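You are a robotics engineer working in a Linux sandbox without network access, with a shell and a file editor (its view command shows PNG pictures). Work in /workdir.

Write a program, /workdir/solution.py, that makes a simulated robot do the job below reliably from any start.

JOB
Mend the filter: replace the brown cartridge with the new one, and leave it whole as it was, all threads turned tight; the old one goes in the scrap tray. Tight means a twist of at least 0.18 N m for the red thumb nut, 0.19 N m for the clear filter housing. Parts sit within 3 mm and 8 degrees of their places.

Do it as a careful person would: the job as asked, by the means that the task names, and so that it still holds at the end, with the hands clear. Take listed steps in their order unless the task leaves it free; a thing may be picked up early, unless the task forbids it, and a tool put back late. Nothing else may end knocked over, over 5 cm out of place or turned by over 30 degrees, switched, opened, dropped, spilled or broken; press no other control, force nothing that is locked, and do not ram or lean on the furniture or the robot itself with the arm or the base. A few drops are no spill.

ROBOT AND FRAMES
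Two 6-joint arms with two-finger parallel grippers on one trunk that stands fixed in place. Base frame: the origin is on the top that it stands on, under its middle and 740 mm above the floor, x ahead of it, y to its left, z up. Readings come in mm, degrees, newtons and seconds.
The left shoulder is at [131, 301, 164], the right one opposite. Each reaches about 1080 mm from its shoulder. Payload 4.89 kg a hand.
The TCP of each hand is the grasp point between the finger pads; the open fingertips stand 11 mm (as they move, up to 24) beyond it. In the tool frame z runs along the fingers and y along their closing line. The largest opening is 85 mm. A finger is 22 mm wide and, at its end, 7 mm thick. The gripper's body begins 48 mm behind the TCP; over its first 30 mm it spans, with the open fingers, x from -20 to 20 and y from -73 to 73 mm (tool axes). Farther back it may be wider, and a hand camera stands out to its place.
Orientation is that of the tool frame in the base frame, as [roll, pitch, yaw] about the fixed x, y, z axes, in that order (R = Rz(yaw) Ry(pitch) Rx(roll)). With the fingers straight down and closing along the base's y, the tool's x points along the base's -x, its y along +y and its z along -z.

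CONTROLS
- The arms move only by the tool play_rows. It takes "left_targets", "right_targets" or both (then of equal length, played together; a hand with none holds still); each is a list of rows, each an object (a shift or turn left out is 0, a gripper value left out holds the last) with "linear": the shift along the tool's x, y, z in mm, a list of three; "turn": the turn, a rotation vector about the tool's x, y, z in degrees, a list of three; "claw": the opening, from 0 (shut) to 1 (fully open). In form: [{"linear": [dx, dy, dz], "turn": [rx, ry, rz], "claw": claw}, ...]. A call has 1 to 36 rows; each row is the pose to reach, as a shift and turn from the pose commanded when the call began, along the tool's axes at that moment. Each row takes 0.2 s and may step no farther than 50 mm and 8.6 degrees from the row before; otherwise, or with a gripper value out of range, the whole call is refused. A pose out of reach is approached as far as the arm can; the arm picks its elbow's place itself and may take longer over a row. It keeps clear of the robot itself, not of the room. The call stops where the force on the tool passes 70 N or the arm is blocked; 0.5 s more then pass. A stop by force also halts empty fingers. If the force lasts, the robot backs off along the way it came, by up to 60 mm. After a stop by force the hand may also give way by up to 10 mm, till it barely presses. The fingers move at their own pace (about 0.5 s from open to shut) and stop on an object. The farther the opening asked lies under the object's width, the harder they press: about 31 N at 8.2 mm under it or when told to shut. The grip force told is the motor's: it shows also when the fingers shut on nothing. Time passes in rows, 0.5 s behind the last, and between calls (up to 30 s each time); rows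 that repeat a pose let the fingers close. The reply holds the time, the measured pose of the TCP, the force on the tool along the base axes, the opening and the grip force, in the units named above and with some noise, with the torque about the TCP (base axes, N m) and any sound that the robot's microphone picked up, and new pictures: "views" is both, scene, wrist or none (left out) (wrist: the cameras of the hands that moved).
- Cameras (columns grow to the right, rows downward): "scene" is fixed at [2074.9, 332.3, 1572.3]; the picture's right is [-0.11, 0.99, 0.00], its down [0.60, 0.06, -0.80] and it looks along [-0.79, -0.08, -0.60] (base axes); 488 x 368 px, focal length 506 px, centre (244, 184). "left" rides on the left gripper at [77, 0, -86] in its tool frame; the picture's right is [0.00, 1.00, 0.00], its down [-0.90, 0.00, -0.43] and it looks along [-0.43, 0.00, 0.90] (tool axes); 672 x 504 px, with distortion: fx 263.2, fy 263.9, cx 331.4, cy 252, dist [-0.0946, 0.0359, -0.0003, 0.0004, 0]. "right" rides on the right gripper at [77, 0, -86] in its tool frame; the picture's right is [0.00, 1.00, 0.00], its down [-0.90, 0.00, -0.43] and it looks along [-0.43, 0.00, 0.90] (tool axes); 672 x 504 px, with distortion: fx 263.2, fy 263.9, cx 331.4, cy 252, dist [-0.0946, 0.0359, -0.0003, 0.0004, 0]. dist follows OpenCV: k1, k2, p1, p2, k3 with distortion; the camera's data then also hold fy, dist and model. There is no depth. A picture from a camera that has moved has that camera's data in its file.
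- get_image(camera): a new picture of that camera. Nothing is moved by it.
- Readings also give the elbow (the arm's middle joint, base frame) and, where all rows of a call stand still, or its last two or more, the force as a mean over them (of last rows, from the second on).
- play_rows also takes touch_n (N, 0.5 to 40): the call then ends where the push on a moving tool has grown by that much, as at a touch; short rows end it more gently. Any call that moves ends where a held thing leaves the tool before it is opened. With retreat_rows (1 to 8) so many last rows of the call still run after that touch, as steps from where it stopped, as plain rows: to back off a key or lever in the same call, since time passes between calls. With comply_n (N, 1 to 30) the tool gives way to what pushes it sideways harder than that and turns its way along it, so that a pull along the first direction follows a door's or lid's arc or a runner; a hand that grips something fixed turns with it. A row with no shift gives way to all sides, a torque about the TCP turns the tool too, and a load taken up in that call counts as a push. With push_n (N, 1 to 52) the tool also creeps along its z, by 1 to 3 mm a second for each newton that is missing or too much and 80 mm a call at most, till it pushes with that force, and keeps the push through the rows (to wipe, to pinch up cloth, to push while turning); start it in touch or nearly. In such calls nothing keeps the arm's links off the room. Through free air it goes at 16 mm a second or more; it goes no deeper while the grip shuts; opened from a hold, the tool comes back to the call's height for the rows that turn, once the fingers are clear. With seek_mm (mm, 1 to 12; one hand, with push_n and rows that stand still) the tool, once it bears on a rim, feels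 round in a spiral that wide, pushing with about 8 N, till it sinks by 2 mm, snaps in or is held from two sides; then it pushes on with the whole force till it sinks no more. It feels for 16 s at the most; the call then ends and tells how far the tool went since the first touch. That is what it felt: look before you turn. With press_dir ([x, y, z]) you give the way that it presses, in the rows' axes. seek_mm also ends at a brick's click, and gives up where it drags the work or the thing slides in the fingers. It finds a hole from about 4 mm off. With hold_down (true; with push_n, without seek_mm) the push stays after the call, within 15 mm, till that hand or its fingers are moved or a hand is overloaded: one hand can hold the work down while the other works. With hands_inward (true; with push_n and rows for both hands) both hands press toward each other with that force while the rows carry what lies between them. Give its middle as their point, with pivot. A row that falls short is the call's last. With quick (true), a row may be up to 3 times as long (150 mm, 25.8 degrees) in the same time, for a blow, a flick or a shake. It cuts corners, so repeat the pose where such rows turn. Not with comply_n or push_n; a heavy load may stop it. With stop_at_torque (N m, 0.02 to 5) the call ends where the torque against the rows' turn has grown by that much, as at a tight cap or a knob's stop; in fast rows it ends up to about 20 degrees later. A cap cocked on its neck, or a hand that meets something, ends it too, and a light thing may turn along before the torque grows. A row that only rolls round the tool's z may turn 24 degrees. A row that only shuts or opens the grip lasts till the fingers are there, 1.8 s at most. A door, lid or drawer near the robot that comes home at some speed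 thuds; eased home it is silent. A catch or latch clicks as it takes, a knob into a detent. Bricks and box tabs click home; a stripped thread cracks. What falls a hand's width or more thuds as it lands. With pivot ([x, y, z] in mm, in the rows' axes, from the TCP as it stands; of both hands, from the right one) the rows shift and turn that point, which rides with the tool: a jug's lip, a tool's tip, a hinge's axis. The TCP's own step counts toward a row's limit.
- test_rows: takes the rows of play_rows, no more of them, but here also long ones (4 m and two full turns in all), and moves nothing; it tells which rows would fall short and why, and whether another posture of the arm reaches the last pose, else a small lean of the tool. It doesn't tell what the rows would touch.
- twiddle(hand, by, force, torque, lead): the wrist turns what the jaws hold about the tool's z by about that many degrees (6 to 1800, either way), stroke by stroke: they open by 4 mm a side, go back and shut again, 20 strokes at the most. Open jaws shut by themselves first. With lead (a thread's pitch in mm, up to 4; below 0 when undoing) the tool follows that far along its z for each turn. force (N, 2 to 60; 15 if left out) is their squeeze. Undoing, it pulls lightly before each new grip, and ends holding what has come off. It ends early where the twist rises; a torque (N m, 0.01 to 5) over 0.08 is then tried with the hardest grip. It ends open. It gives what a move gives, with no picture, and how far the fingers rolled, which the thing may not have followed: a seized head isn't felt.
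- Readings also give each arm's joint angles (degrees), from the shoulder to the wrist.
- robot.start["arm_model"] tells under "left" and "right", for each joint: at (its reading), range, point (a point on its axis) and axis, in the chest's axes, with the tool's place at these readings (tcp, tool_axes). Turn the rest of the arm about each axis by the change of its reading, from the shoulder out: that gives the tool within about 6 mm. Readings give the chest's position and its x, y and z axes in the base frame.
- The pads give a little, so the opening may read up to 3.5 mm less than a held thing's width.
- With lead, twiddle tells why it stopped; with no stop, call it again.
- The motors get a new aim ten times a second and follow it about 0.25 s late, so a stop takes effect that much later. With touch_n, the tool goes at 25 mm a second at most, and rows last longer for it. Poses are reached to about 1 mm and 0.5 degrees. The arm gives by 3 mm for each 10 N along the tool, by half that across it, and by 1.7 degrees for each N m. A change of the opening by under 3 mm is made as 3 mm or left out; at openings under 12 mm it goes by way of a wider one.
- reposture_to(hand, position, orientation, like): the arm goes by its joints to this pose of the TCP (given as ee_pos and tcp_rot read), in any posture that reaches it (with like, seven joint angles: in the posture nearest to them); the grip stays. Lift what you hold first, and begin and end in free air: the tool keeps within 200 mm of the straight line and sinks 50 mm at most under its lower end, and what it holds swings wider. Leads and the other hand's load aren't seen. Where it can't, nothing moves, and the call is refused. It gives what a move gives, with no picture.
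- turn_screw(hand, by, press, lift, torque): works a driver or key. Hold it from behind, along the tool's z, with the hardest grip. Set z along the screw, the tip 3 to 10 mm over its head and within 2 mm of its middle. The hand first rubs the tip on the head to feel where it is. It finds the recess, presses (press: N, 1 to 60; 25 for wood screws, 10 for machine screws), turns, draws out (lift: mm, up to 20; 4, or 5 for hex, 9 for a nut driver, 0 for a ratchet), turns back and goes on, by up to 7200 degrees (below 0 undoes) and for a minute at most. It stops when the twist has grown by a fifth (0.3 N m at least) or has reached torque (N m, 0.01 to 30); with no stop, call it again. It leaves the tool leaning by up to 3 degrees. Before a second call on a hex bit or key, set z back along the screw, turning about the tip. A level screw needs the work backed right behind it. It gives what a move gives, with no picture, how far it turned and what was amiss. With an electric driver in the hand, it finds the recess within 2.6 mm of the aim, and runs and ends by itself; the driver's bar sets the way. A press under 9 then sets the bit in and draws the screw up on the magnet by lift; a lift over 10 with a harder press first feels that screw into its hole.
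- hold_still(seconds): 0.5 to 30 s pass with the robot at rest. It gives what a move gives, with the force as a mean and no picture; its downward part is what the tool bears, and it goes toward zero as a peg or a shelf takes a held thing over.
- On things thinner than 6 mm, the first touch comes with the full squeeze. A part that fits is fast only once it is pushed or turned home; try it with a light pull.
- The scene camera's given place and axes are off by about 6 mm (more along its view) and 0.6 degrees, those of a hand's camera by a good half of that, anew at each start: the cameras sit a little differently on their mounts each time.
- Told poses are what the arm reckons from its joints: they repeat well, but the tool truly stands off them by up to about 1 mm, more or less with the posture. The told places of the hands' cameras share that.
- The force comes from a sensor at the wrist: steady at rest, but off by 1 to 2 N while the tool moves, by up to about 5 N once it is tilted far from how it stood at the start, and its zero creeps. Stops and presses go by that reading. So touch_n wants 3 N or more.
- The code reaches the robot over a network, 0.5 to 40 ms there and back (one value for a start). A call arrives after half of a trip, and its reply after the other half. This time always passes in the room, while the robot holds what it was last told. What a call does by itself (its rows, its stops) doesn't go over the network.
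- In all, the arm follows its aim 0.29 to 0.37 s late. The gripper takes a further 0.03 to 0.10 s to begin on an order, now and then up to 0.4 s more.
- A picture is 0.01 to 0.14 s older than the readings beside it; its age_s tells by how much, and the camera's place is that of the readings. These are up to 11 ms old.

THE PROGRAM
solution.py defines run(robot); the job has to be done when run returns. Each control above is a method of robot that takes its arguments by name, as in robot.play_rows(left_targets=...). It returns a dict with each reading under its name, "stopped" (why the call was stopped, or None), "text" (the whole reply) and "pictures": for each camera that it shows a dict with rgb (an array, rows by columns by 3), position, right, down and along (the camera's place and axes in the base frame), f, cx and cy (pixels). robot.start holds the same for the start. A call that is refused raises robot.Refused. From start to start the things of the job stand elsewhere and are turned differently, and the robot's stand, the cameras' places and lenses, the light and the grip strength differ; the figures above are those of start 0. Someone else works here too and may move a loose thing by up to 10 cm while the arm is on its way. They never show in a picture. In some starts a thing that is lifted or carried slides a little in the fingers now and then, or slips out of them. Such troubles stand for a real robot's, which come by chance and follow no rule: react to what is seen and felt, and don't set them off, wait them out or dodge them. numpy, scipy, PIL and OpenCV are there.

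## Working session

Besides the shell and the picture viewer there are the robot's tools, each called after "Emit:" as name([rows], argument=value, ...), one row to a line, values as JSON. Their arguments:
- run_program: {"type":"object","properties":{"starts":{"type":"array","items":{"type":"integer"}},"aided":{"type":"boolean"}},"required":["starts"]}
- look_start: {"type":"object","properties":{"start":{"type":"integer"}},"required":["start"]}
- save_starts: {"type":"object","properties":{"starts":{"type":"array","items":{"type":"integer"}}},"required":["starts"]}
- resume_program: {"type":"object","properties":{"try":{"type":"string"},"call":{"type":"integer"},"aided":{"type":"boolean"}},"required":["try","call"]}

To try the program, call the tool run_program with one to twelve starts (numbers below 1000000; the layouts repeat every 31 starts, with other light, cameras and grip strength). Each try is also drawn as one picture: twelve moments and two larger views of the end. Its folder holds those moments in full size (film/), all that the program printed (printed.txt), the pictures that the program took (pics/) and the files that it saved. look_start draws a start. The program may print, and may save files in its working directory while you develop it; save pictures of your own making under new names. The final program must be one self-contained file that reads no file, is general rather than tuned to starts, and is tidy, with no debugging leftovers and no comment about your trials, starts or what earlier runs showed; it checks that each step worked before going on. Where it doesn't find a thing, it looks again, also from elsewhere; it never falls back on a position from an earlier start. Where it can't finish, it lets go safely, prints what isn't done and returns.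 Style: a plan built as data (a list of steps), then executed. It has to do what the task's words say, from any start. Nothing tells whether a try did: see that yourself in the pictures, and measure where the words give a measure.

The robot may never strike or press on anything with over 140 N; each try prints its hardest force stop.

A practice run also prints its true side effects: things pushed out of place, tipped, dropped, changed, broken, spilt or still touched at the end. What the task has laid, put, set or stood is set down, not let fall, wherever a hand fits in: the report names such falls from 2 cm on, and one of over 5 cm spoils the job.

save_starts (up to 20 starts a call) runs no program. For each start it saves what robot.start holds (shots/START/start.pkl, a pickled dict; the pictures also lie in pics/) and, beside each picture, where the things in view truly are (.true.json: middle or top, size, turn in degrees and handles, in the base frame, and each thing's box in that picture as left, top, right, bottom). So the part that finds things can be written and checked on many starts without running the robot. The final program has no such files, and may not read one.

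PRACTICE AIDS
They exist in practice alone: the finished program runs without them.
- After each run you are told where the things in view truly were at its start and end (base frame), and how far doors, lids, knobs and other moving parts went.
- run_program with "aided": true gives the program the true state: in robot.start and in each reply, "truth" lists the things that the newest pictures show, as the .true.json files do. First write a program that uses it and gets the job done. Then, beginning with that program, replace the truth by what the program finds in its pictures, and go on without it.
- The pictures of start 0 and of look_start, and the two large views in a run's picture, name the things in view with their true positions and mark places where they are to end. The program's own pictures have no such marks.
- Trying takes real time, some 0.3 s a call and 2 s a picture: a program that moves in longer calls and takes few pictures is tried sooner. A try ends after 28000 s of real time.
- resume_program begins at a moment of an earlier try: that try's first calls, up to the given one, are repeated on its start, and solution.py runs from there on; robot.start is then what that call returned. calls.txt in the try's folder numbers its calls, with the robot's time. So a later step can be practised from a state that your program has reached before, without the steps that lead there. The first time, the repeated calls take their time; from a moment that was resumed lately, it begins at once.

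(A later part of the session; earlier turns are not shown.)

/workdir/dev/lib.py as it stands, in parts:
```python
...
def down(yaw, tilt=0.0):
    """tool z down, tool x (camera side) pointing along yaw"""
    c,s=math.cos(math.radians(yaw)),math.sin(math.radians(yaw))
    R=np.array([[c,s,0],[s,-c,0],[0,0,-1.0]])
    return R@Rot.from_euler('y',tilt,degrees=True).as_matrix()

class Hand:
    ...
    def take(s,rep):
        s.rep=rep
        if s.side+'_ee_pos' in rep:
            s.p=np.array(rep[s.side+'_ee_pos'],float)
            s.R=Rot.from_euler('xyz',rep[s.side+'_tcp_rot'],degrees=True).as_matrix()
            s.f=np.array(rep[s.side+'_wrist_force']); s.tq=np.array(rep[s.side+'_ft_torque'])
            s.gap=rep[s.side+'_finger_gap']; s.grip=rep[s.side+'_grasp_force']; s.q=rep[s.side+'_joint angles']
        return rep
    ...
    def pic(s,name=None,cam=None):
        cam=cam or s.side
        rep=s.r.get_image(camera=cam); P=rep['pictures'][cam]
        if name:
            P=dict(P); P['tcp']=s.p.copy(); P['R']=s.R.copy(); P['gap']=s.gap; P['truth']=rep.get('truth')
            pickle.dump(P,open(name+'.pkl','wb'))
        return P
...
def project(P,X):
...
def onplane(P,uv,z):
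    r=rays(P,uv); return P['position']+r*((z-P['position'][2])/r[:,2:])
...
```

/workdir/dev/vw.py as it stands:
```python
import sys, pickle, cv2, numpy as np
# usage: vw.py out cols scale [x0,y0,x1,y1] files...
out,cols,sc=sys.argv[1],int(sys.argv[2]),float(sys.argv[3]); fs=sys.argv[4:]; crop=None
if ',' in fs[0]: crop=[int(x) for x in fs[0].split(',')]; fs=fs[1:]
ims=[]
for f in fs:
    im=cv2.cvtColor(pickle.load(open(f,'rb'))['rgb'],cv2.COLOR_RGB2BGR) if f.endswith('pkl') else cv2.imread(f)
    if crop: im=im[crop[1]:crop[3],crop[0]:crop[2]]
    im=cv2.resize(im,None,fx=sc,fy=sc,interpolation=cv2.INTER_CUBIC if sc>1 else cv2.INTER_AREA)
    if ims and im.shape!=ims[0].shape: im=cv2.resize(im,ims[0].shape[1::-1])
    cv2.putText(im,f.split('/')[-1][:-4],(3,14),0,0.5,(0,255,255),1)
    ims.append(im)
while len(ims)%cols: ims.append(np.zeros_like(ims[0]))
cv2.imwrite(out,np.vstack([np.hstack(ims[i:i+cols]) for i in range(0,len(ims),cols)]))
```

View /workdir/dev/z.png

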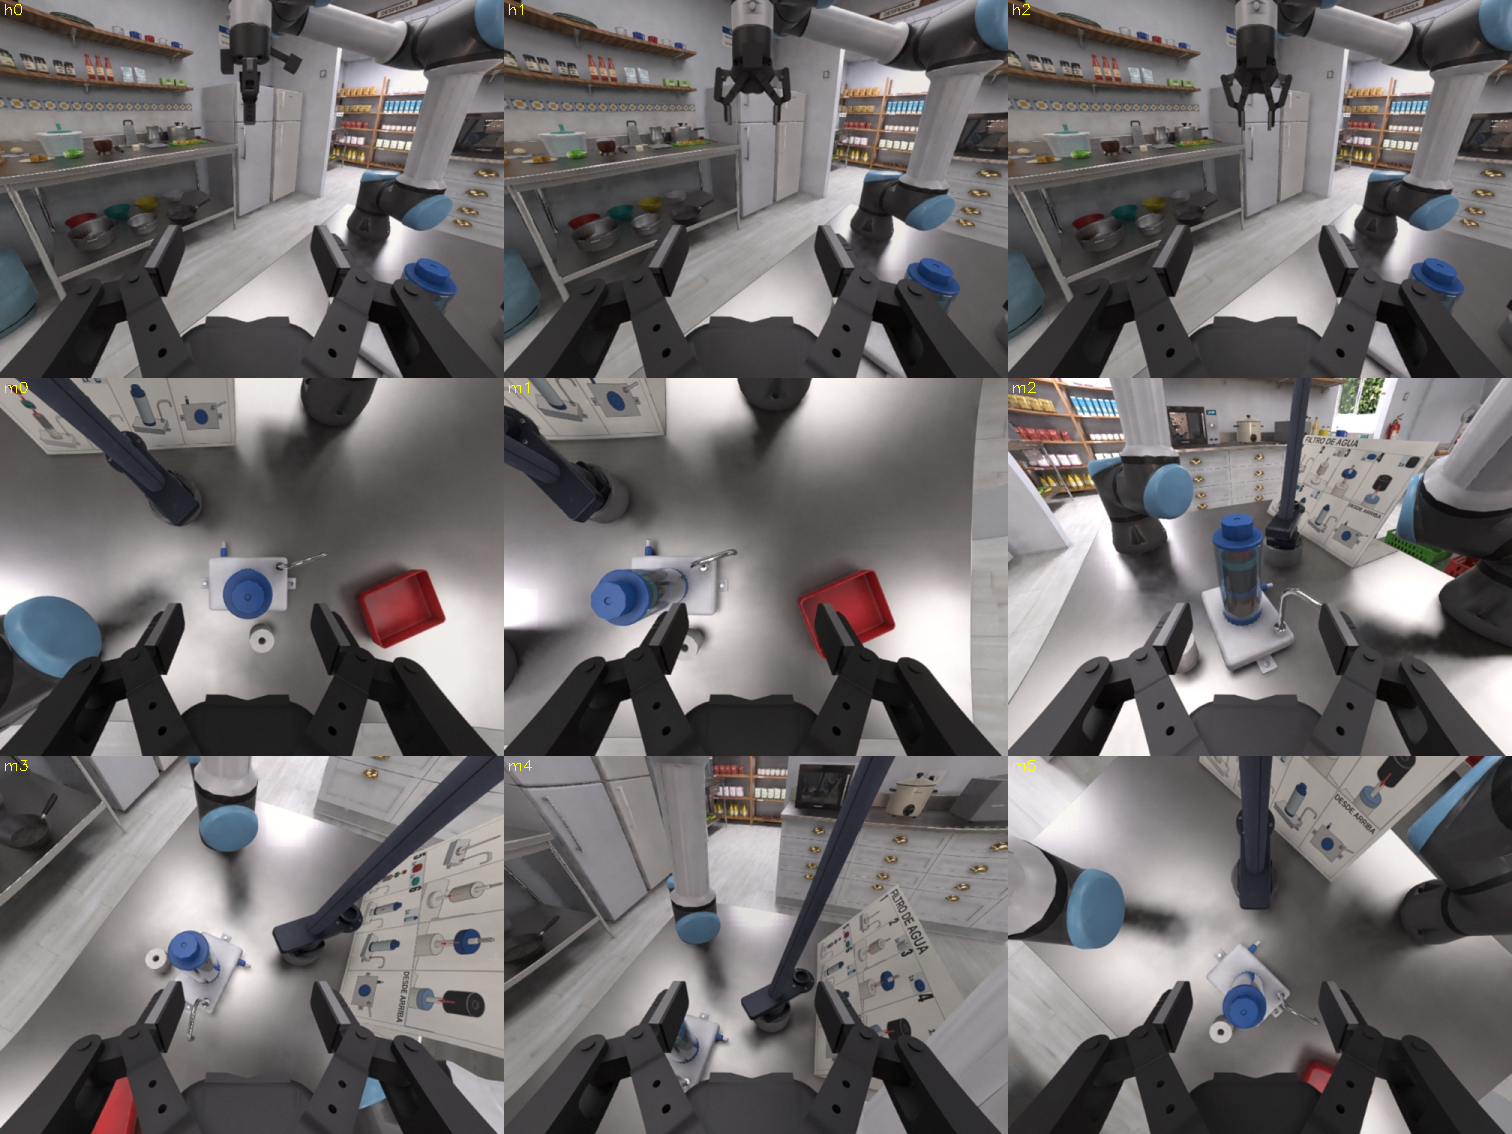

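```bash
cd /workdir; cat > dev/grid.py <<'E'
from lib import *
def plane(P,O,U,V,u0,u1,v0,v1,res,step):
    us=np.arange(u0,u1,res); vs=np.arange(v1,v0,-res)
    X=np.array(O,float)+us[None,:,None]*np.array(U,float)+vs[:,None,None]*np.array(V,float)
    uv=project(P,X).astype(np.float32)
    im=cv2.cvtColor(cv2.remap(P['rgb'],uv[...,0],uv[...,1],cv2.INTER_CUBIC),cv2.COLOR_RGB2BGR)
    im=(255*(im/255.)**0.7).astype(np.uint8)
    for u in range(int(math.ceil(u0/step)*step),u1,step):
        cv2.putText(im,str(u),(int((u-u0)/res)-10,12),0,0.38,(0,255,255),1)
        for v in range(int(math.ceil(v0/step)*step),v1,step):
            cv2.circle(im,(int((u-u0)/res),int((v1-v)/res)),1,(0,255,0),-1)
    for v in range(int(math.ceil(v0/step)*step),v1,step): cv2.putText(im,str(v),(0,int((v1-v)/res)+4),0,0.38,(0,255,255),1)
    return im
L=lambda f: pickle.load(open(f,'rb'))
E
cd dev; python3 - <<'E'
from grid import *
d='../runs/013_start3/'
a=plane(L(d+'h0.pkl'),[519.5,-200.4,400.5],[-1,0,0],[0,0,1],-110,130,-40,180,0.5,20)
b=plane(L(d+'h1.pkl'),[520.2,-200.2,399.3],[-1,0,0],[0,0,1],-110,130,-40,180,0.5,20)
c=plane(L(d+'h2.pkl'),[520.2,-200.2,399.3],[-1,0,0],[0,0,1],-110,130,-40,180,0.5,20)
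s=.7071
e=plane(L(d+'m0.pkl'),[226.3,-14.1,26],[s,s,0],[-s,s,0],-110,130,-110,110,0.5,20)
f=plane(L(d+'m3.pkl'),[0,0,0],[-1,0,0],[0,0,1],-150,330,-20,420,1,40)
g=plane(L(d+'m5.pkl'),[0,0,110],[-1,0,0],[0,1,0],-150,330,-220,220,1,40)
cv2.imwrite('z.png',np.vstack([np.hstack([a,b,c]),np.hstack([e,f,g])]))
E
```

```text
(no output)
```

View /workdir/dev/z.png

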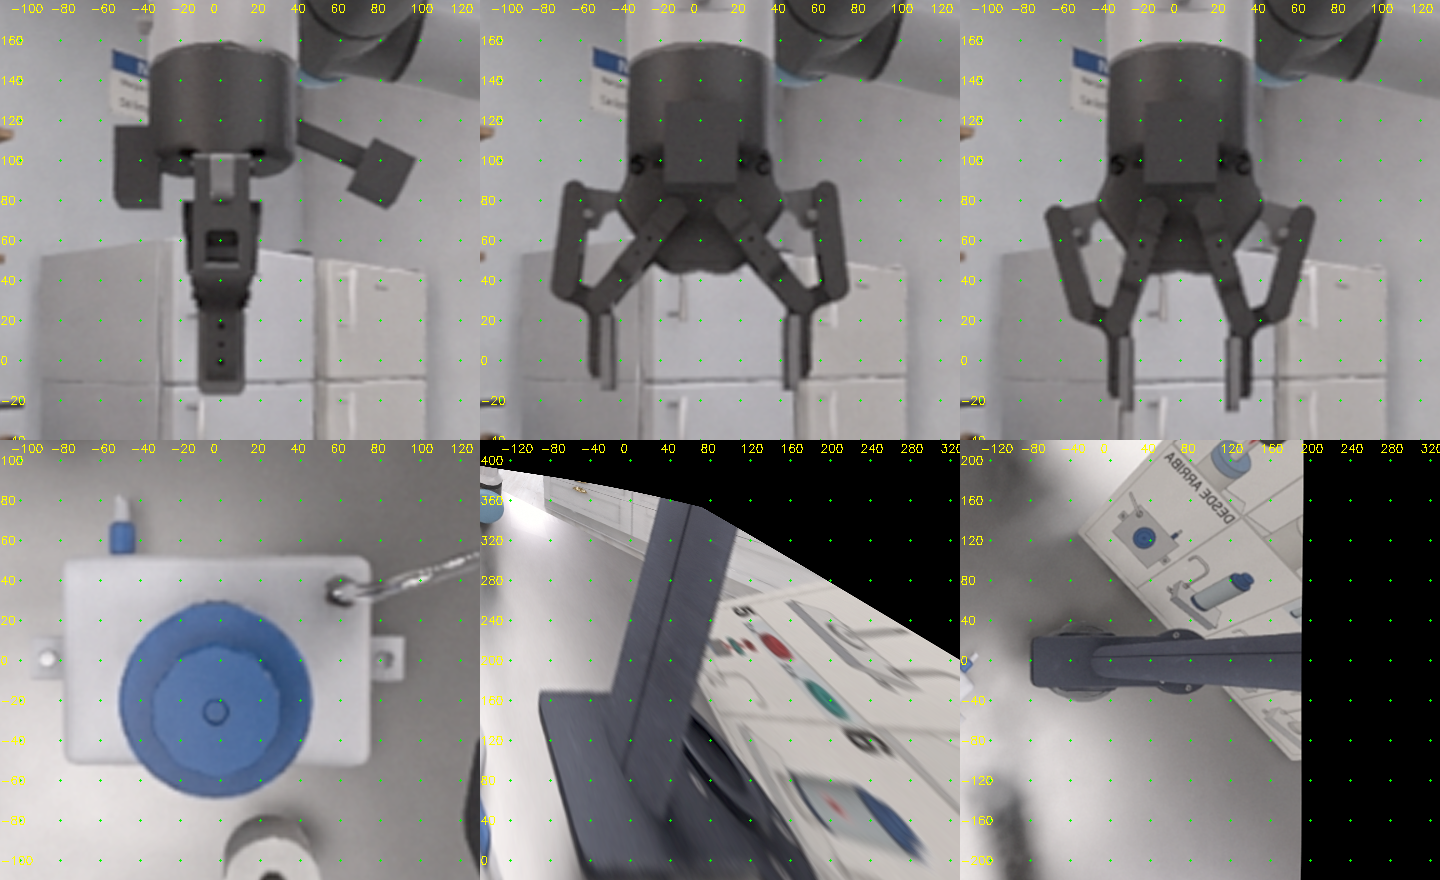

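```bash
cd /workdir/dev; python3 - <<'E'
from grid import *
d='../runs/013_start3/'
s=.7071
O=np.array([226.3-34*s,-14.1+34*s,0])
a=plane(L(d+'m2.pkl'),O,[s,s,0],[0,0,1],-60,180,-20,200,0.5,20)
b=plane(L('../runs/004_start3/a3.pkl'),O,[s,s,0],[0,0,1],-60,180,-20,200,0.5,20)
c=plane(L(d+'m1.pkl'),[226.3,-14.1,100],[s,s,0],[-s,s,0],-60,180,-110,110,0.5,20)
e=plane(L(d+'m0.pkl'),[226.3,-14.1,100],[s,s,0],[-s,s,0],-60,180,-110,110,0.5,20)
f=plane(L(d+'m0.pkl'),[0,0,110],[1,0,0],[0,1,0],-140,100,-110,110,0.5,20)
g=plane(L(d+'m3.pkl'),[0,0,110],[1,0,0],[0,1,0],-140,100,-110,110,0.5,20)
cv2.imwrite('z.png',np.vstack([np.hstack([a,b,c]),np.hstack([e,f,g])]))
E
```

```text
(no output)
```

View /workdir/dev/z.png

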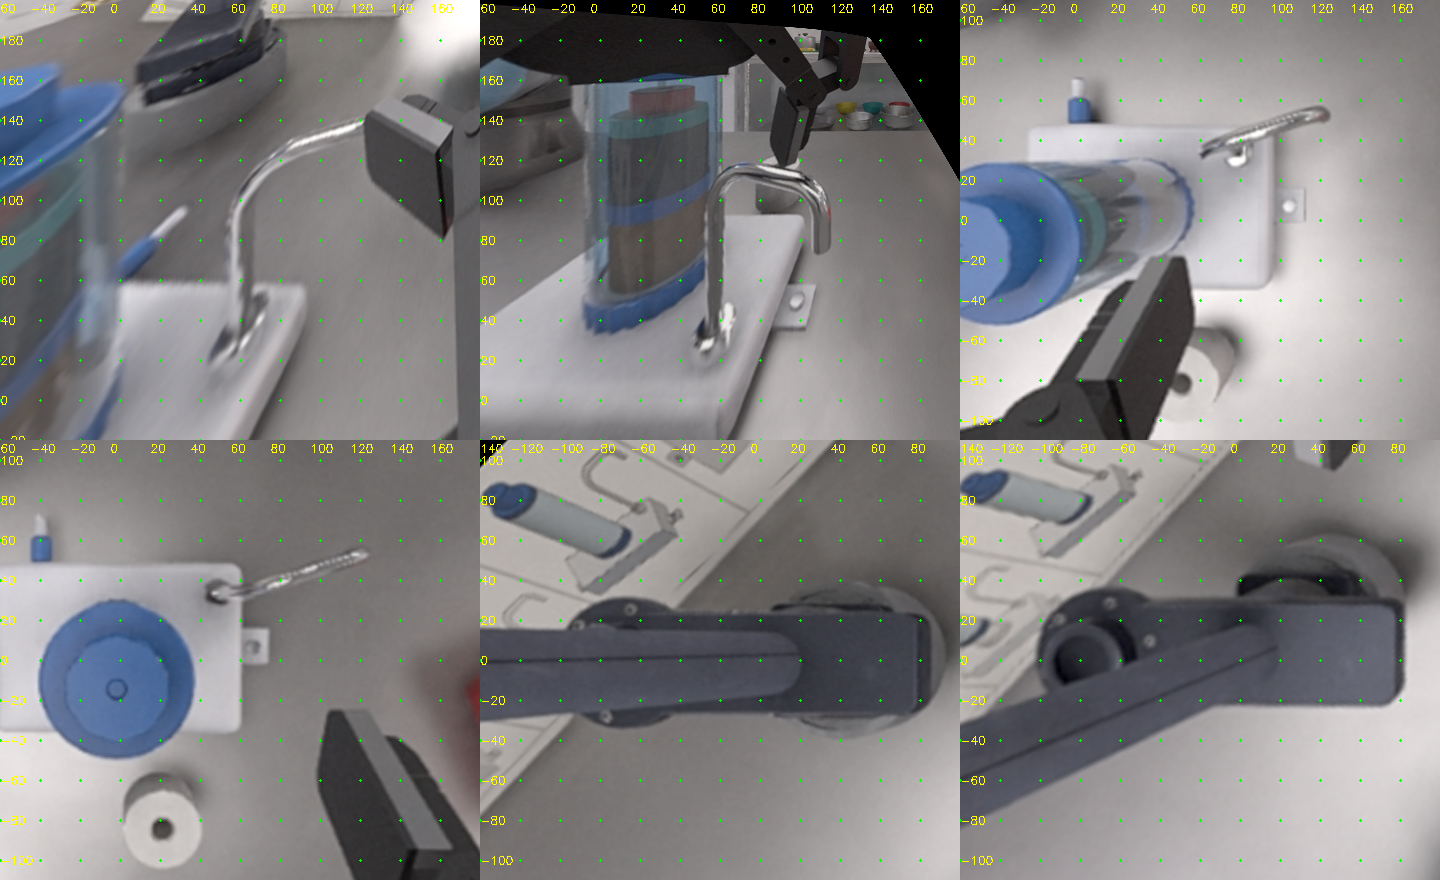

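```bash
cd /workdir
mkdir -p src; cat > src/a_geom.py <<'E'
# --------------------------------------------------------------------------- geometry

UP = np.array([0.0, 0.0, 1.0])


def unit(v):
    v = np.asarray(v, float)
    return v / np.maximum(np.linalg.norm(v, axis=-1, keepdims=True), 1e-9)


def heading(deg):
    return np.array([math.cos(math.radians(deg)), math.sin(math.radians(deg)), 0.0])


def wrap(deg):
    return (deg + 180.0) % 360.0 - 180.0


def at(xy, z):
    return np.array([xy[0], xy[1], z], float)


def apart(a, b):
    return math.hypot(a[0] - b[0], a[1] - b[1])


def tool_axes(yaw, tilt):
    """Tool frame(s): the camera's side faces `yaw`, the fingers lean by `tilt` toward it."""
    yaw, tilt = np.broadcast_arrays(np.radians(yaw), np.radians(tilt))
    c, s, ct, st = np.cos(yaw), np.sin(yaw), np.cos(tilt), np.sin(tilt)
    return np.stack([np.stack([c * ct, s * ct, st], -1), np.stack([s, -c, 0 * c], -1),
                     np.stack([c * st, s * st, -ct], -1)], -1)


def pose(point, yaw, tilt=0.0, held=(0.0, 0.0, 0.0)):
    """The pose [x, y, z, yaw, tilt] that brings the tool's point `held` to `point`."""
    return np.r_[np.asarray(point, float) - tool_axes(yaw, tilt) @ np.asarray(held, float), yaw, tilt]


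def raised(p, dz):
    return p + [0.0, 0.0, dz, 0.0, 0.0]


def between(a, b, mm, deg):
    """Poses from a to b, both included, in steps of at most `mm` and `deg`."""
    d = b - a
    n = max(1, math.ceil(np.linalg.norm(d[:3]) / mm), math.ceil(math.hypot(d[3], d[4]) / deg))
    return a + np.linspace(0, 1, n + 1)[:, None] * d


def fingertip(gap):
    """How far the fingertips stand beyond the TCP at this opening."""
    return math.sqrt(57.15 ** 2 - (gap / 2 - 4.6) ** 2) - 32.8
E
cat > solution.py <<'E'
import sys; sys.path.insert(0,'/workdir/dev')
from lib import *
exec(open('/workdir/src/a_geom.py').read())
def run(robot):
    H={s:Hand(robot,s) for s in ('left','right')}
    W={};Y={}
    for s,h in H.items():
        b=np.array([60,420 if s=='left' else -420.]); d=h.p[:2]-b; r=np.linalg.norm(d)
        W[s]=np.r_[b+d*min(r,620)/r,720]; Y[s]=180+math.degrees(math.atan2(W[s][1],W[s][0]+400))
    def both(T):
        rows={}
        for s,h in H.items():
            d=h.R.T@(T[s][0]-h.p); rv=Rot.from_matrix(h.R.T@T[s][1]).as_rotvec(degrees=True); rows[s]=(d,rv)
        n=max(max(math.ceil(np.linalg.norm(d)/40),math.ceil(np.linalg.norm(rv)/7)) for d,rv in rows.values())
        rep=robot.play_rows(**{s+'_targets':[{'linear':list(d*min(i,n)/n),'turn':list(rv*min(i,n)/n)} for i in range(1,n+2)] for s,(d,rv) in rows.items()})
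        for h in H.values(): h.take(rep)
        if rep['stopped']: print(rep['stopped'])
    for k,tilt in enumerate((0,52)):
        for j,(a,b) in enumerate(((0,0),(0,1),(1,0))):
            T={}
            for s,h in H.items():
                R=down(Y[s],tilt); dn=R@np.array([-0.9,0,-0.43])
                T[s]=(W[s]+242*R[:,2]+a*60*dn+b*60*R[:,1]*(1 if s=='left' else -1),R)
            both(T)
            for s,h in H.items():
                P=h.pic(); P=dict(P); P.update(tcp=h.p,R=h.R,gap=h.gap,q=h.q,rep={k:v for k,v in h.rep.items() if k!='pictures'}); pickle.dump(P,open(f's_{s}_{k}{j}.pkl','wb'))
    pickle.dump(robot.get_image(camera='left')['truth']+robot.get_image(camera='scene')['truth'],open('truth.pkl','wb'))
E
```

```text
(no output)
```

Emit:
run_program(starts=[31,35,43,55,59,57], aided=true)

```text
start 31: the program ran to its end; ended at 10 s after 20 calls; force stops 0; side effects: none; picture: runs/014_start31/film.png
truly, at the start (base frame, mm): new cartridge middle [192.0, -47.0, 20.0], turned 134.0 degrees; blue spacer ring middle [191.0, 92.0, 83.0], turned 45.0 degrees; black carbon block middle [191.0, 92.0, 108.0], turned 45.0 degrees; teal pressure disc middle [191.0, 92.0, 132.0], turned 45.0 degrees; red thumb nut middle [191.0, 92.0, 145.0], turned 45.0 degrees; clear filter housing middle [191.0, 92.0, 107.0], turned 45.0 degrees; brown cartridge middle [191.0, 92.0, 58.0], turned 45.0 degrees; filter scrap top [338.0, 280.0, 4.0], turned 9.0 degrees; scrap tray middle [338.0, 280.0, 18.0], turned 9.0 degrees
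truly, at the end (base frame, mm): new cartridge middle [192.0, -47.0, 20.0], turned 134.0 degrees; blue spacer ring middle [191.0, 92.0, 83.0], turned 45.0 degrees; black carbon block middle [191.0, 92.0, 108.0], turned 45.0 degrees; teal pressure disc middle [191.0, 92.0, 132.0], turned 45.0 degrees; red thumb nut middle [191.0, 92.0, 145.0], turned 45.0 degrees; clear filter housing middle [191.0, 92.0, 107.0], turned 45.0 degrees; brown cartridge middle [191.0, 92.0, 58.0], turned 45.0 degrees; filter scrap top [338.0, 280.0, 4.0], turned 9.0 degrees

start 35: the program ran to its end; ended at 10 s after 20 calls; force stops 0; side effects: none; picture: runs/014_start35/film.png
truly, at the start (base frame, mm): black carbon block middle [230.0, 0.0, 108.0], turned -90.0 degrees; teal pressure disc middle [230.0, 0.0, 132.0], turned -90.0 degrees; clear filter housing middle [230.0, 0.0, 107.0], turned -90.0 degrees; brown cartridge middle [230.0, 0.0, 58.0], turned -90.0 degrees; filter scrap top [133.0, -225.0, 4.0], turned -108.0 degrees; leaflet middle [478.0, 237.0, 133.0], turned -85.0 degrees
truly, at the end (base frame, mm): new cartridge middle [176.0, 291.0, 20.0], turned 60.0 degrees; blue spacer ring middle [230.0, 0.0, 83.0], turned -90.0 degrees; black carbon block middle [230.0, 0.0, 108.0], turned -90.0 degrees; teal pressure disc middle [230.0, 0.0, 132.0], turned -90.0 degrees; clear filter housing middle [230.0, 0.0, 107.0], turned -90.0 degrees; brown cartridge middle [230.0, 0.0, 58.0], turned -90.0 degrees; filter scrap top [133.0, -225.0, 4.0], turned -108.0 degrees

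start 43: the program ran to its end; ended at 8 s after 20 calls; force stops 0; side effects: none; picture: runs/014_start43/film.png
truly, at the start (base frame, mm): new cartridge middle [53.0, -286.0, 20.0], turned -124.0 degrees; blue spacer ring middle [50.0, -120.0, 83.0], turned 45.0 degrees; black carbon block middle [50.0, -120.0, 108.0], turned 45.0 degrees; teal pressure disc middle [50.0, -120.0, 132.0], turned 45.0 degrees; clear filter housing middle [50.0, -120.0, 107.0], turned 45.0 degrees; brown cartridge middle [50.0, -120.0, 58.0], turned 45.0 degrees
truly, at the end (base frame, mm): new cartridge middle [53.0, -286.0, 20.0], turned -124.0 degrees; blue spacer ring middle [50.0, -120.0, 83.0], turned 45.0 degrees; black carbon block middle [50.0, -120.0, 108.0], turned 45.0 degrees; teal pressure disc middle [50.0, -120.0, 132.0], turned 45.0 degrees; clear filter housing middle [50.0, -120.0, 107.0], turned 45.0 degrees; brown cartridge middle [50.0, -120.0, 58.0], turned 45.0 degrees; filter scrap top [166.0, 89.0, 4.0], turned 34.0 degrees

start 55: the program ran to its end; ended at 10 s after 20 calls; force stops 0; side effects: none; picture: runs/014_start55/film.png
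truly, at the start (base frame, mm): new cartridge middle [337.0, -162.0, 20.0], turned 104.0 degrees; blue spacer ring middle [262.0, -21.0, 83.0], turned 135.0 degrees; black carbon block middle [262.0, -21.0, 108.0], turned 135.0 degrees; teal pressure disc middle [262.0, -21.0, 132.0], turned 135.0 degrees; clear filter housing middle [262.0, -21.0, 107.0], turned 135.0 degrees; brown cartridge middle [262.0, -21.0, 58.0], turned 135.0 degrees; filter scrap top [12.0, 206.0, 4.0], turned 112.0 degrees; leaflet middle [171.0, -245.0, 133.0], turned 134.0 degrees
truly, at the end (base frame, mm): new cartridge middle [337.0, -162.0, 20.0], turned 104.0 degrees; blue spacer ring middle [262.0, -21.0, 83.0], turned 135.0 degrees; black carbon block middle [262.0, -21.0, 108.0], turned 135.0 degrees; teal pressure disc middle [262.0, -21.0, 132.0], turned 135.0 degrees; clear filter housing middle [262.0, -21.0, 107.0], turned 135.0 degrees; brown cartridge middle [262.0, -21.0, 58.0], turned 135.0 degrees; filter scrap top [12.0, 206.0, 4.0], turned 112.0 degrees

start 59: the program ran to its end; ended at 10 s after 20 calls; force stops 0; side effects: none; picture: runs/014_start59/film.png
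truly, at the start (base frame, mm): new cartridge middle [397.0, -49.0, 20.0], turned -25.0 degrees; blue spacer ring middle [262.0, -21.0, 83.0], turned 135.0 degrees; black carbon block middle [262.0, -21.0, 108.0], turned 135.0 degrees; teal pressure disc middle [262.0, -21.0, 132.0], turned 135.0 degrees; clear filter housing middle [262.0, -21.0, 107.0], turned 135.0 degrees; brown cartridge middle [262.0, -21.0, 58.0], turned 135.0 degrees; filter scrap top [171.0, 217.0, 4.0], turned 123.0 degrees; leaflet middle [276.0, -372.0, 133.0], turned 127.0 degrees
truly, at the end (base frame, mm): new cartridge middle [397.0, -49.0, 20.0], turned -25.0 degrees; blue spacer ring middle [262.0, -21.0, 83.0], turned 135.0 degrees; black carbon block middle [262.0, -21.0, 108.0], turned 135.0 degrees; teal pressure disc middle [262.0, -21.0, 132.0], turned 135.0 degrees; clear filter housing middle [262.0, -21.0, 107.0], turned 135.0 degrees; brown cartridge middle [262.0, -21.0, 58.0], turned 135.0 degrees; filter scrap top [171.0, 217.0, 4.0], turned 123.0 degrees

start 57: the program ran to its end; ended at 11 s after 20 calls; force stops 0; side effects: none; picture: runs/014_start57/film.png
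truly, at the start (base frame, mm): new cartridge middle [300.0, -77.0, 20.0], turned -74.0 degrees; blue spacer ring middle [191.0, 92.0, 83.0], turned 45.0 degrees; black carbon block middle [191.0, 92.0, 108.0], turned 45.0 degrees; teal pressure disc middle [191.0, 92.0, 132.0], turned 45.0 degrees; clear filter housing middle [191.0, 92.0, 107.0], turned 45.0 degrees; brown cartridge middle [191.0, 92.0, 58.0], turned 45.0 degrees; filter scrap top [310.0, 352.0, 4.0], turned 67.0 degrees
truly, at the end (base frame, mm): new cartridge middle [300.0, -77.0, 20.0], turned -74.0 degrees; blue spacer ring middle [191.0, 92.0, 83.0], turned 45.0 degrees; black carbon block middle [191.0, 92.0, 108.0], turned 45.0 degrees; teal pressure disc middle [191.0, 92.0, 132.0], turned 45.0 degrees; clear filter housing middle [191.0, 92.0, 107.0], turned 45.0 degrees; brown cartridge middle [191.0, 92.0, 58.0], turned 45.0 degrees; filter scrap top [310.0, 352.0, 4.0], turned 67.0 degrees
```

```bash
cd /workdir; ls runs | tail -6; python3 dev/vw.py dev/z.png 4 0.58 $(for r in $(ls -d runs/* | tail -6 | head -4); do echo $r/s_left_00.pkl $r/s_right_00.pkl $r/s_left_10.pkl $r/s_right_10.pkl; done)
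```

```text
014_start31
014_start35
014_start43
014_start55
014_start57
014_start59
```

View /workdir/dev/z.png

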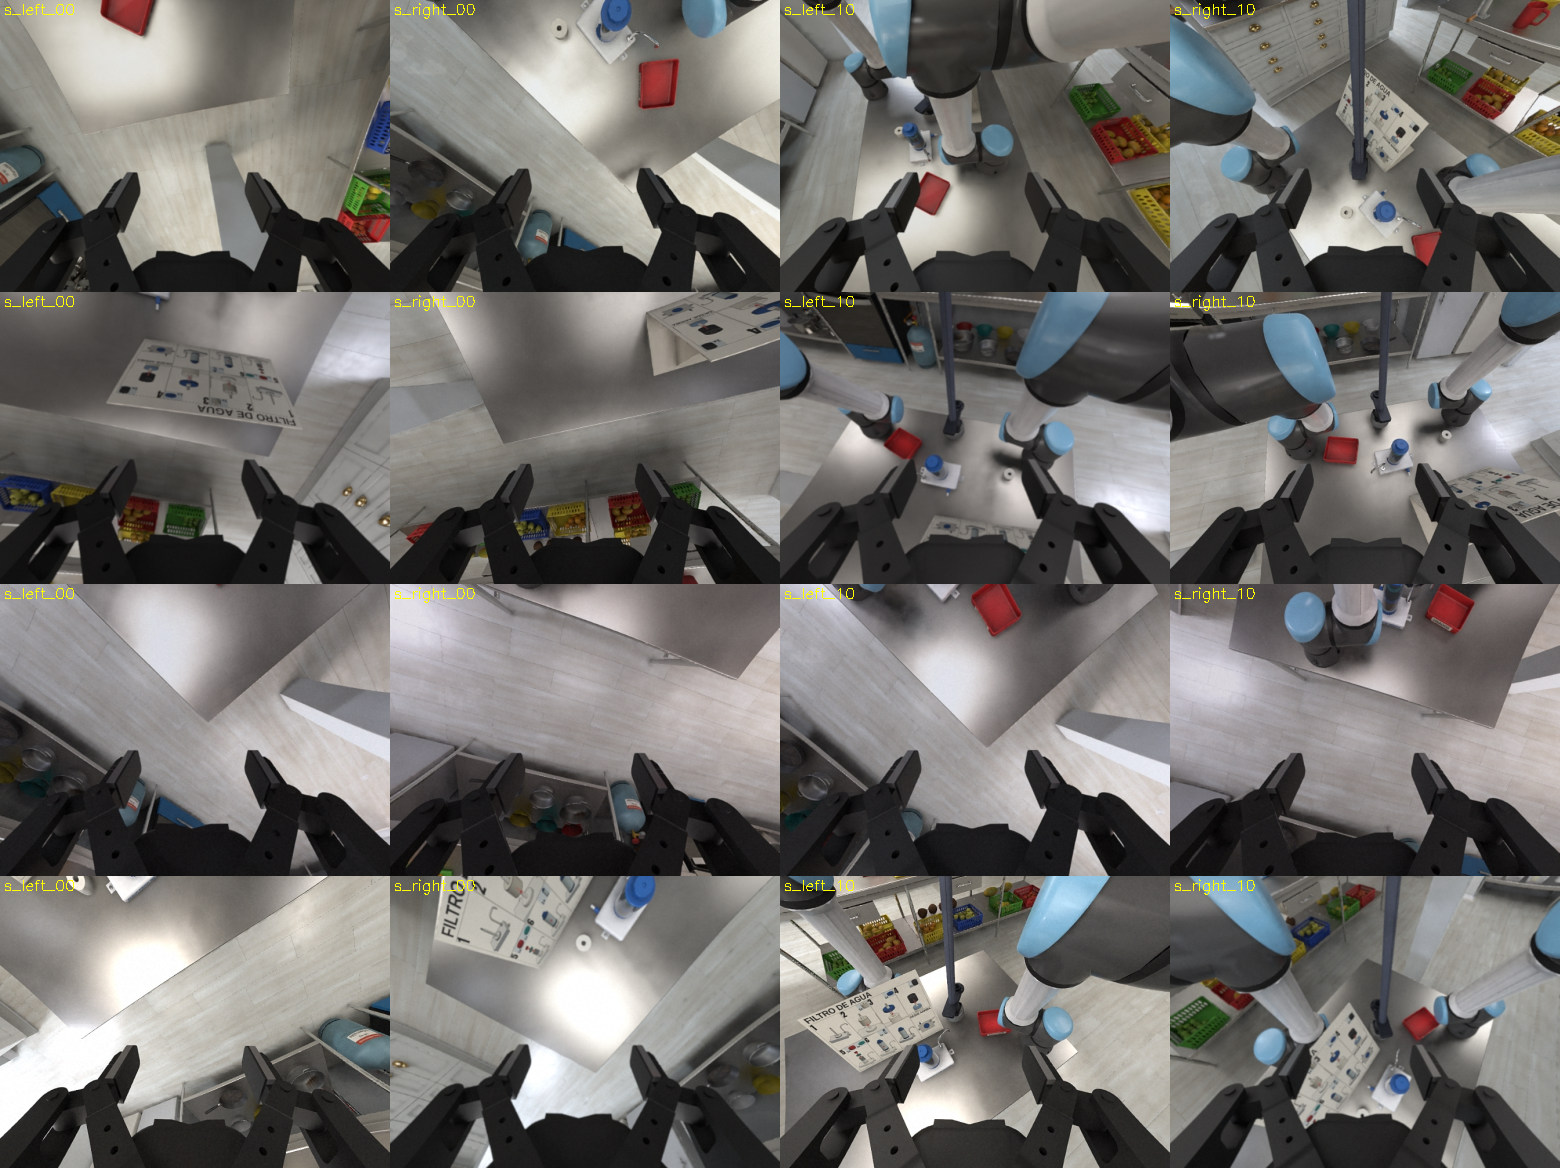

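```bash
cd /workdir; cat runs/014_start43/printed.txt | cut -c1-300; python3 - <<'E'
import pickle,numpy as np
for n in ('00','02','10','11','12'):
    for s in ('left','right'):
        P=pickle.load(open(f'runs/014_start43/s_{s}_{n}.pkl','rb')); print(n,s,P['tcp'],P['q'],P['R'][:,2].round(2),P['rep']['stopped'], P['rep']['text'][-150:].replace('\n','|') if n=='10' else '')
E
```

```text
00 left [529.3  15.1 478.1] [28.3, 20.1, 0.0, 46.3, 66.4, 90.0, 29.4] [-0.  0. -1.] None 
00 right [ 431.7 -447.3  478. ] [-25.4, -15.8, 0.0, 83.8, 68.0, 89.9, 2.9] [ 0.  0. -1.] None 
02 left [584.   15.9 503.7] [25.9, 31.7, 0.0, 24.1, 55.9, 89.9, 27.0] [ 0. -0. -1.] None 
02 right [ 479.3 -473.4  503.4] [-25.6, -7.6, 0.0, 73.5, 65.9, 90.2, 2.6] [-0. -0. -1.] None 
10 left [522.3  15.4 518.9] [26.2, 39.9, 0.0, 3.6, 32.3, 84.2, 26.7] [-0.22 -0.   -0.98] None  turn about the tool's z of: [170.0, -170.0]|chest position: [0.1, -0.2, 164.0]|chest axes: [[1.0, -0.0001, 0.0], [0.0001, 1.0, 0.0], [0.0, 0.0, 1.0]]
10 right [ 398.6 -429.6  529.7] [-25.5, -5.3, 0.0, 63.9, 39.3, 89.2, 2.8] [-0.29  0.16 -0.94] None  turn about the tool's z of: [170.0, -170.0]|chest position: [0.1, -0.2, 164.0]|chest axes: [[1.0, -0.0001, 0.0], [0.0001, 1.0, 0.0], [0.0, 0.0, 1.0]]
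11 left [500.6  23.  523.4] [25.8, 38.5, 0.0, 5.0, 28.5, 82.4, 25.9] [-0.29 -0.01 -0.96] None 
11 right [ 370.7 -426.3  536.4] [-27.3, -5.6, 0.0, 63.0, 32.8, 89.3, 1.0] [-0.37  0.2  -0.91] None 
12 left [496.6  22.8 523.2] [25.6, 40.1, 0.0, 1.8, 25.9, 81.6, 25.5] [-0.31 -0.01 -0.95] None 
12 right [ 361.7 -419.1  538.2] [-26.8, -4.2, 0.0, 61.7, 28.4, 89.4, 1.6] [-0.43  0.23 -0.87] None 
```

```bash
cd /workdir
cat > src/0_head.py <<'E'
"""Mend the water filter: take it apart, swap the cartridge, and screw it together again."""
import math
from dataclasses import dataclass

import cv2
import numpy as np
from scipy.optimize import least_squares
from scipy.spatial.transform import Rotation


class Trouble(Exception):
    """A step did not work out."""

E
cat > src/c_room.py <<'E'
# --------------------------------------------------------------------------- room to move

def post(xy, radius, z0, z1):
    """Solids are functions that give the distance from points to their surface."""
    def distance(p):
        a = np.hypot(p[..., 0] - xy[0], p[..., 1] - xy[1]) - radius
        b = np.abs(p[..., 2] - (z0 + z1) / 2) - (z1 - z0) / 2
        return np.hypot(np.maximum(a, 0), np.maximum(b, 0)) + np.minimum(np.maximum(a, b), 0)
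    return distance


def block(middle, axes, half):
    def distance(p):
        q = np.abs((p - middle) @ axes) - half
        return np.linalg.norm(np.maximum(q, 0), axis=-1) + np.minimum(q.max(-1), 0)
    return distance


def bar(a, b, radius):
    a, d = np.asarray(a, float), np.asarray(b, float) - a

    def distance(p):
        t = np.clip(((p - a) * d).sum(-1) / (d * d).sum(-1), 0, 1)
        return np.linalg.norm(p - a - t[..., None] * d, axis=-1) - radius
    return distance


def flat_axes(yaw):
    return np.stack([heading(yaw), heading(yaw + 90), UP], 1)


TRUNK = [post((0, 0), 50, 0, 100), block(np.array([-10.0, 0, 98]), np.eye(3), np.array([93, 30, 15])),
         bar((0, 0, 112), (-170, 0, 900), 22)]


def hand_balls(gap):
    """The hand as balls [x, y, z, radius] in the tool's frame."""
    tip, y = fingertip(gap), gap / 2
    balls = [(0, 0, -110, 40), (0, 0, -150, 40), (0, 0, -195, 42), (80, 0, -93, 22), (55, 0, -108, 14),
             (-42, 0, -90, 22), (-42, 0, -108, 20), (0, 0, -68, 22)]
    for s in (-1, 1):
        balls += [(x, s * (y + 6), tip - z, 7) for x in (-5, 5) for z in (7, 19, 31)]
        balls += [(0, s * (y + 15), tip - 49, 18), (0, s * (y / 2 + 35), (tip - 49 - 72) / 2, 19),
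                  (0, s * 55, -72, 19), (0, s * 24, -68, 22)]
    return np.array(balls, float)


class Linkage:
    """One arm's joints, worked out for many poses at once."""

    def __init__(self, start, side):
        model = start["arm_model"][side]
        point = np.array(model["point"]) + start["chest position"]
        self.base, self.sense = point[0], 1.0 if side == "right" else -1.0
        self.range = np.array(model["range"])
        across, radial = unit(point[1] - point[0]), np.array(model["axis"][5])
        tcp, finger = np.array(model["tcp"]) + start["chest position"], np.array(model["tool_axes"])[:, 2]
        in_plane = lambda v: np.linalg.norm(v - across * (v @ across))
        self.shoulder, self.offset = (point[1] - point[0]) @ across, (point[5] - point[0]) @ across
        self.wrist_width = (point[5] - point[4]) @ across
        self.upper, self.fore = in_plane(point[3] - point[1]), in_plane(point[4] - point[3])
        self.wrist, self.tool = abs((tcp - point[5]) @ radial), (tcp - point[5]) @ finger

    def solve(self, poses):
        """For each pose: whether it is in reach, the last joint's angle, and the links as (from, to, radius)."""
        axes = tool_axes(poses[:, 3], poses[:, 4])
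        x, z = axes[:, :, 0], axes[:, :, 2]
        wrist = poses[:, :3] - self.tool * z
        d = wrist - self.base
        out = np.sqrt(np.maximum(d[:, 0] ** 2 + d[:, 1] ** 2 - self.offset ** 2, 1.0))
        swing = np.arctan2(d[:, 1], d[:, 0]) - self.sense * np.arctan2(self.offset, out)
        u = np.stack([np.cos(swing), np.sin(swing), 0 * swing], 1)
        n = self.sense * np.cross(UP, u)
        link = -self.sense * unit(np.cross(n, z))
        knee = wrist - self.wrist * link
        r, h = ((knee - self.base) * u).sum(1), knee[:, 2] - self.base[2]
        span = np.hypot(r, h)
        cosine = lambda a, b, c: np.arccos(np.clip((a * a + b * b - c * c) / (2 * a * b), -1, 1))
        bend = 180 - np.degrees(cosine(self.upper, self.fore, span))
        rise = np.arctan2(h, r) + cosine(self.upper, span, self.fore)
        roll = self.sense * np.degrees(np.arctan2((np.cross(-link, x) * z).sum(1), -(link * x).sum(1)))
        ok = ((bend > 25) & (bend < self.range[3, 1] - 8) & (out > 150) & (np.abs((n * z).sum(1)) < 0.85)
              & (np.abs(roll) < self.range[6, 1] - 8) & (np.abs(wrap(np.degrees(swing))) < self.range[0, 1] - 10))
        base = np.broadcast_to(self.base, u.shape)
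        elbow = base + self.upper * (np.cos(rise)[:, None] * u + np.sin(rise)[:, None] * UP)
        fore = self.offset - self.wrist_width
        links = [(base * [1, 1, 0], base, 68), (base, base + (self.shoulder + 8) * n, 64),
                 (base + self.shoulder * n, elbow + self.shoulder * n, 48),
                 (elbow + (self.shoulder + 8) * n, elbow + fore * n, 64),
                 (elbow + fore * n, knee - self.wrist_width * n, 42),
                 (knee - (self.wrist_width + 12) * n, knee, 46), (knee - 12 * link, wrist, 46),
                 (wrist - 12 * z, wrist + 45 * z, 46)]
        return ok, roll, links

    def solids(self, p):
        """The arm and its hand at one pose."""
        links = self.solve(p[None])[2]
        axes = tool_axes(p[3], p[4])
        hand = [bar(p[:3], p[:3] - 200 * axes[:, 2], 45),
                bar(p[:3] + axes @ [0, -35, -40], p[:3] + axes @ [0, 35, -40], 48),
                bar(p[:3] + axes @ [-40, 0, -95], p[:3] + axes @ [80, 0, -95], 28)]
        return [bar(a[0], b[0], r) for a, b, r in links] + hand

    def room(self, poses, solids, balls):
        """The least distance, for each pose, from the arm and the given balls to the solids and the arm itself."""
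        ok, _, links = self.solve(poses)
        hand = poses[:, None, :3] + balls[:, :3] @ tool_axes(poses[:, 3], poses[:, 4]).transpose(0, 2, 1)
        points, radii = [hand], [balls[:, 3]]
        for (a, b, radius), count in zip(links[1:], (3, 12, 3, 12, 4, 3, 2)):
            points.append(a[:, None] + np.linspace(0, 1, count)[:, None] * (b - a)[:, None])
            radii.append(np.full(count, radius))
        points, radii = np.concatenate(points, 1)[:, :], np.concatenate(radii)
        least = np.full(len(poses), 999.0)
        for solid in solids:
            least = np.minimum(least, (solid(points) - radii).min(1))
        for a, b, radius in links[:5]:
            least = np.minimum(least, (bar(a[:, None], b[:, None], radius)(hand) - balls[:, 3]).min(1))
        return np.where(ok, least, -999.0)
E
cat > dev/build.py <<'E'
import glob
src='\n'.join(open(f).read().rstrip('\n')+'\n\n' for f in sorted(glob.glob('/workdir/src/*.py'))).rstrip('\n')+'\n'
open('/workdir/sol.py','w').write(src)
E
python3 dev/build.py; cat > /tmp/t.py <<'E'
import sys; sys.path.insert(0,'/workdir')
from sol import *
import pickle
for s in (0,5,9):
  st=pickle.load(open(f'/workdir/shots/{s}/start.pkl','rb'))
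  for side in ('left','right'):
    L=Linkage(st,side); print({k:np.round(v,1) for k,v in vars(L).items() if k not in('range','base')}) if s==0 else 0
    p=np.array([st[side+'_ee_pos']+[180,0]]); ok,roll,links=L.solve(p); print(ok,roll,st[side+'_joint angles'][6],links[2][1].round(),st[side+'_elbow'],L.room(p,TRUNK,hand_balls(85)))
P=pickle.load(open('/workdir/runs/014_start31/s_right_11.pkl','rb')); R=P['R']
p=np.array([list(P['tcp'])+[math.degrees(math.atan2(R[0,1],-R[1,1])),math.degrees(math.atan2(R[2,0],-R[2,2]))]]); ok,roll,links=L.solve(p); print(p,roll,P['q'],links[2][1],P['rep']['right_elbow'])
sys.path.insert(0,'/workdir/dev'); import lib
P=pickle.load(open('/workdir/runs/014_start31/s_left_00.pkl','rb')); print(lib.onplane(P,[[207/.58,147/.58],[226/.58,145/.58]],-740))
E
python3 /tmp/t.py
```

```text
{'sense': np.float64(-1.0), 'shoulder': np.float64(138.0), 'offset': np.float64(134.1), 'wrist_width': np.float64(127.0), 'upper': np.float64(425.0), 'fore': np.float64(392.0), 'wrist': np.float64(99.9), 'tool': np.float64(242.0)}
[ True] [-30.83225164] -30.8 [[ 60. 259. 581.]] [-8.0, 371.0, 580.8] [84.31512653]
{'sense': np.float64(1.0), 'shoulder': np.float64(138.0), 'offset': np.float64(134.0), 'wrist_width': np.float64(127.0), 'upper': np.float64(425.1), 'fore': np.float64(392.0), 'wrist': np.float64(100.0), 'tool': np.float64(242.0)}
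[ True] [30.51689881] 30.5 [[  51. -265.  583.]] [117.8, -378.0, 583.1] [84.33549451]
[ True] [30.0401632] 30.0 [[133. 219. 556.]] [198.1, 332.1, 556.1] [84.31971911]
[ True] [-20.75058245] -20.7 [[ -50. -231.  554.]] [-96.2, -353.9, 554.3] [84.32856154]
[ True] [-7.73806547] -7.6 [[-26. 269. 576.]] [-43.1, 399.0, 576.0] [84.43167471]
[ True] [0.38810522] 0.3 [[ 166. -281.  575.]] [167.0, -412.0, 575.1] [84.41610554]
[[ 199.3  -39.4  570.1 -177.7   52.1]] [21.05537772] [34.4, 13.0, 0.0, 43.9, 9.4, 65.2, 21.0] [[  61.40878623 -251.83207718  577.96961262]] [135.0, -360.0, 577.9]
[[ 857.75239546 1008.54684864 -740.        ]
 [ 740.98025722 1146.95014413 -740.        ]]
```

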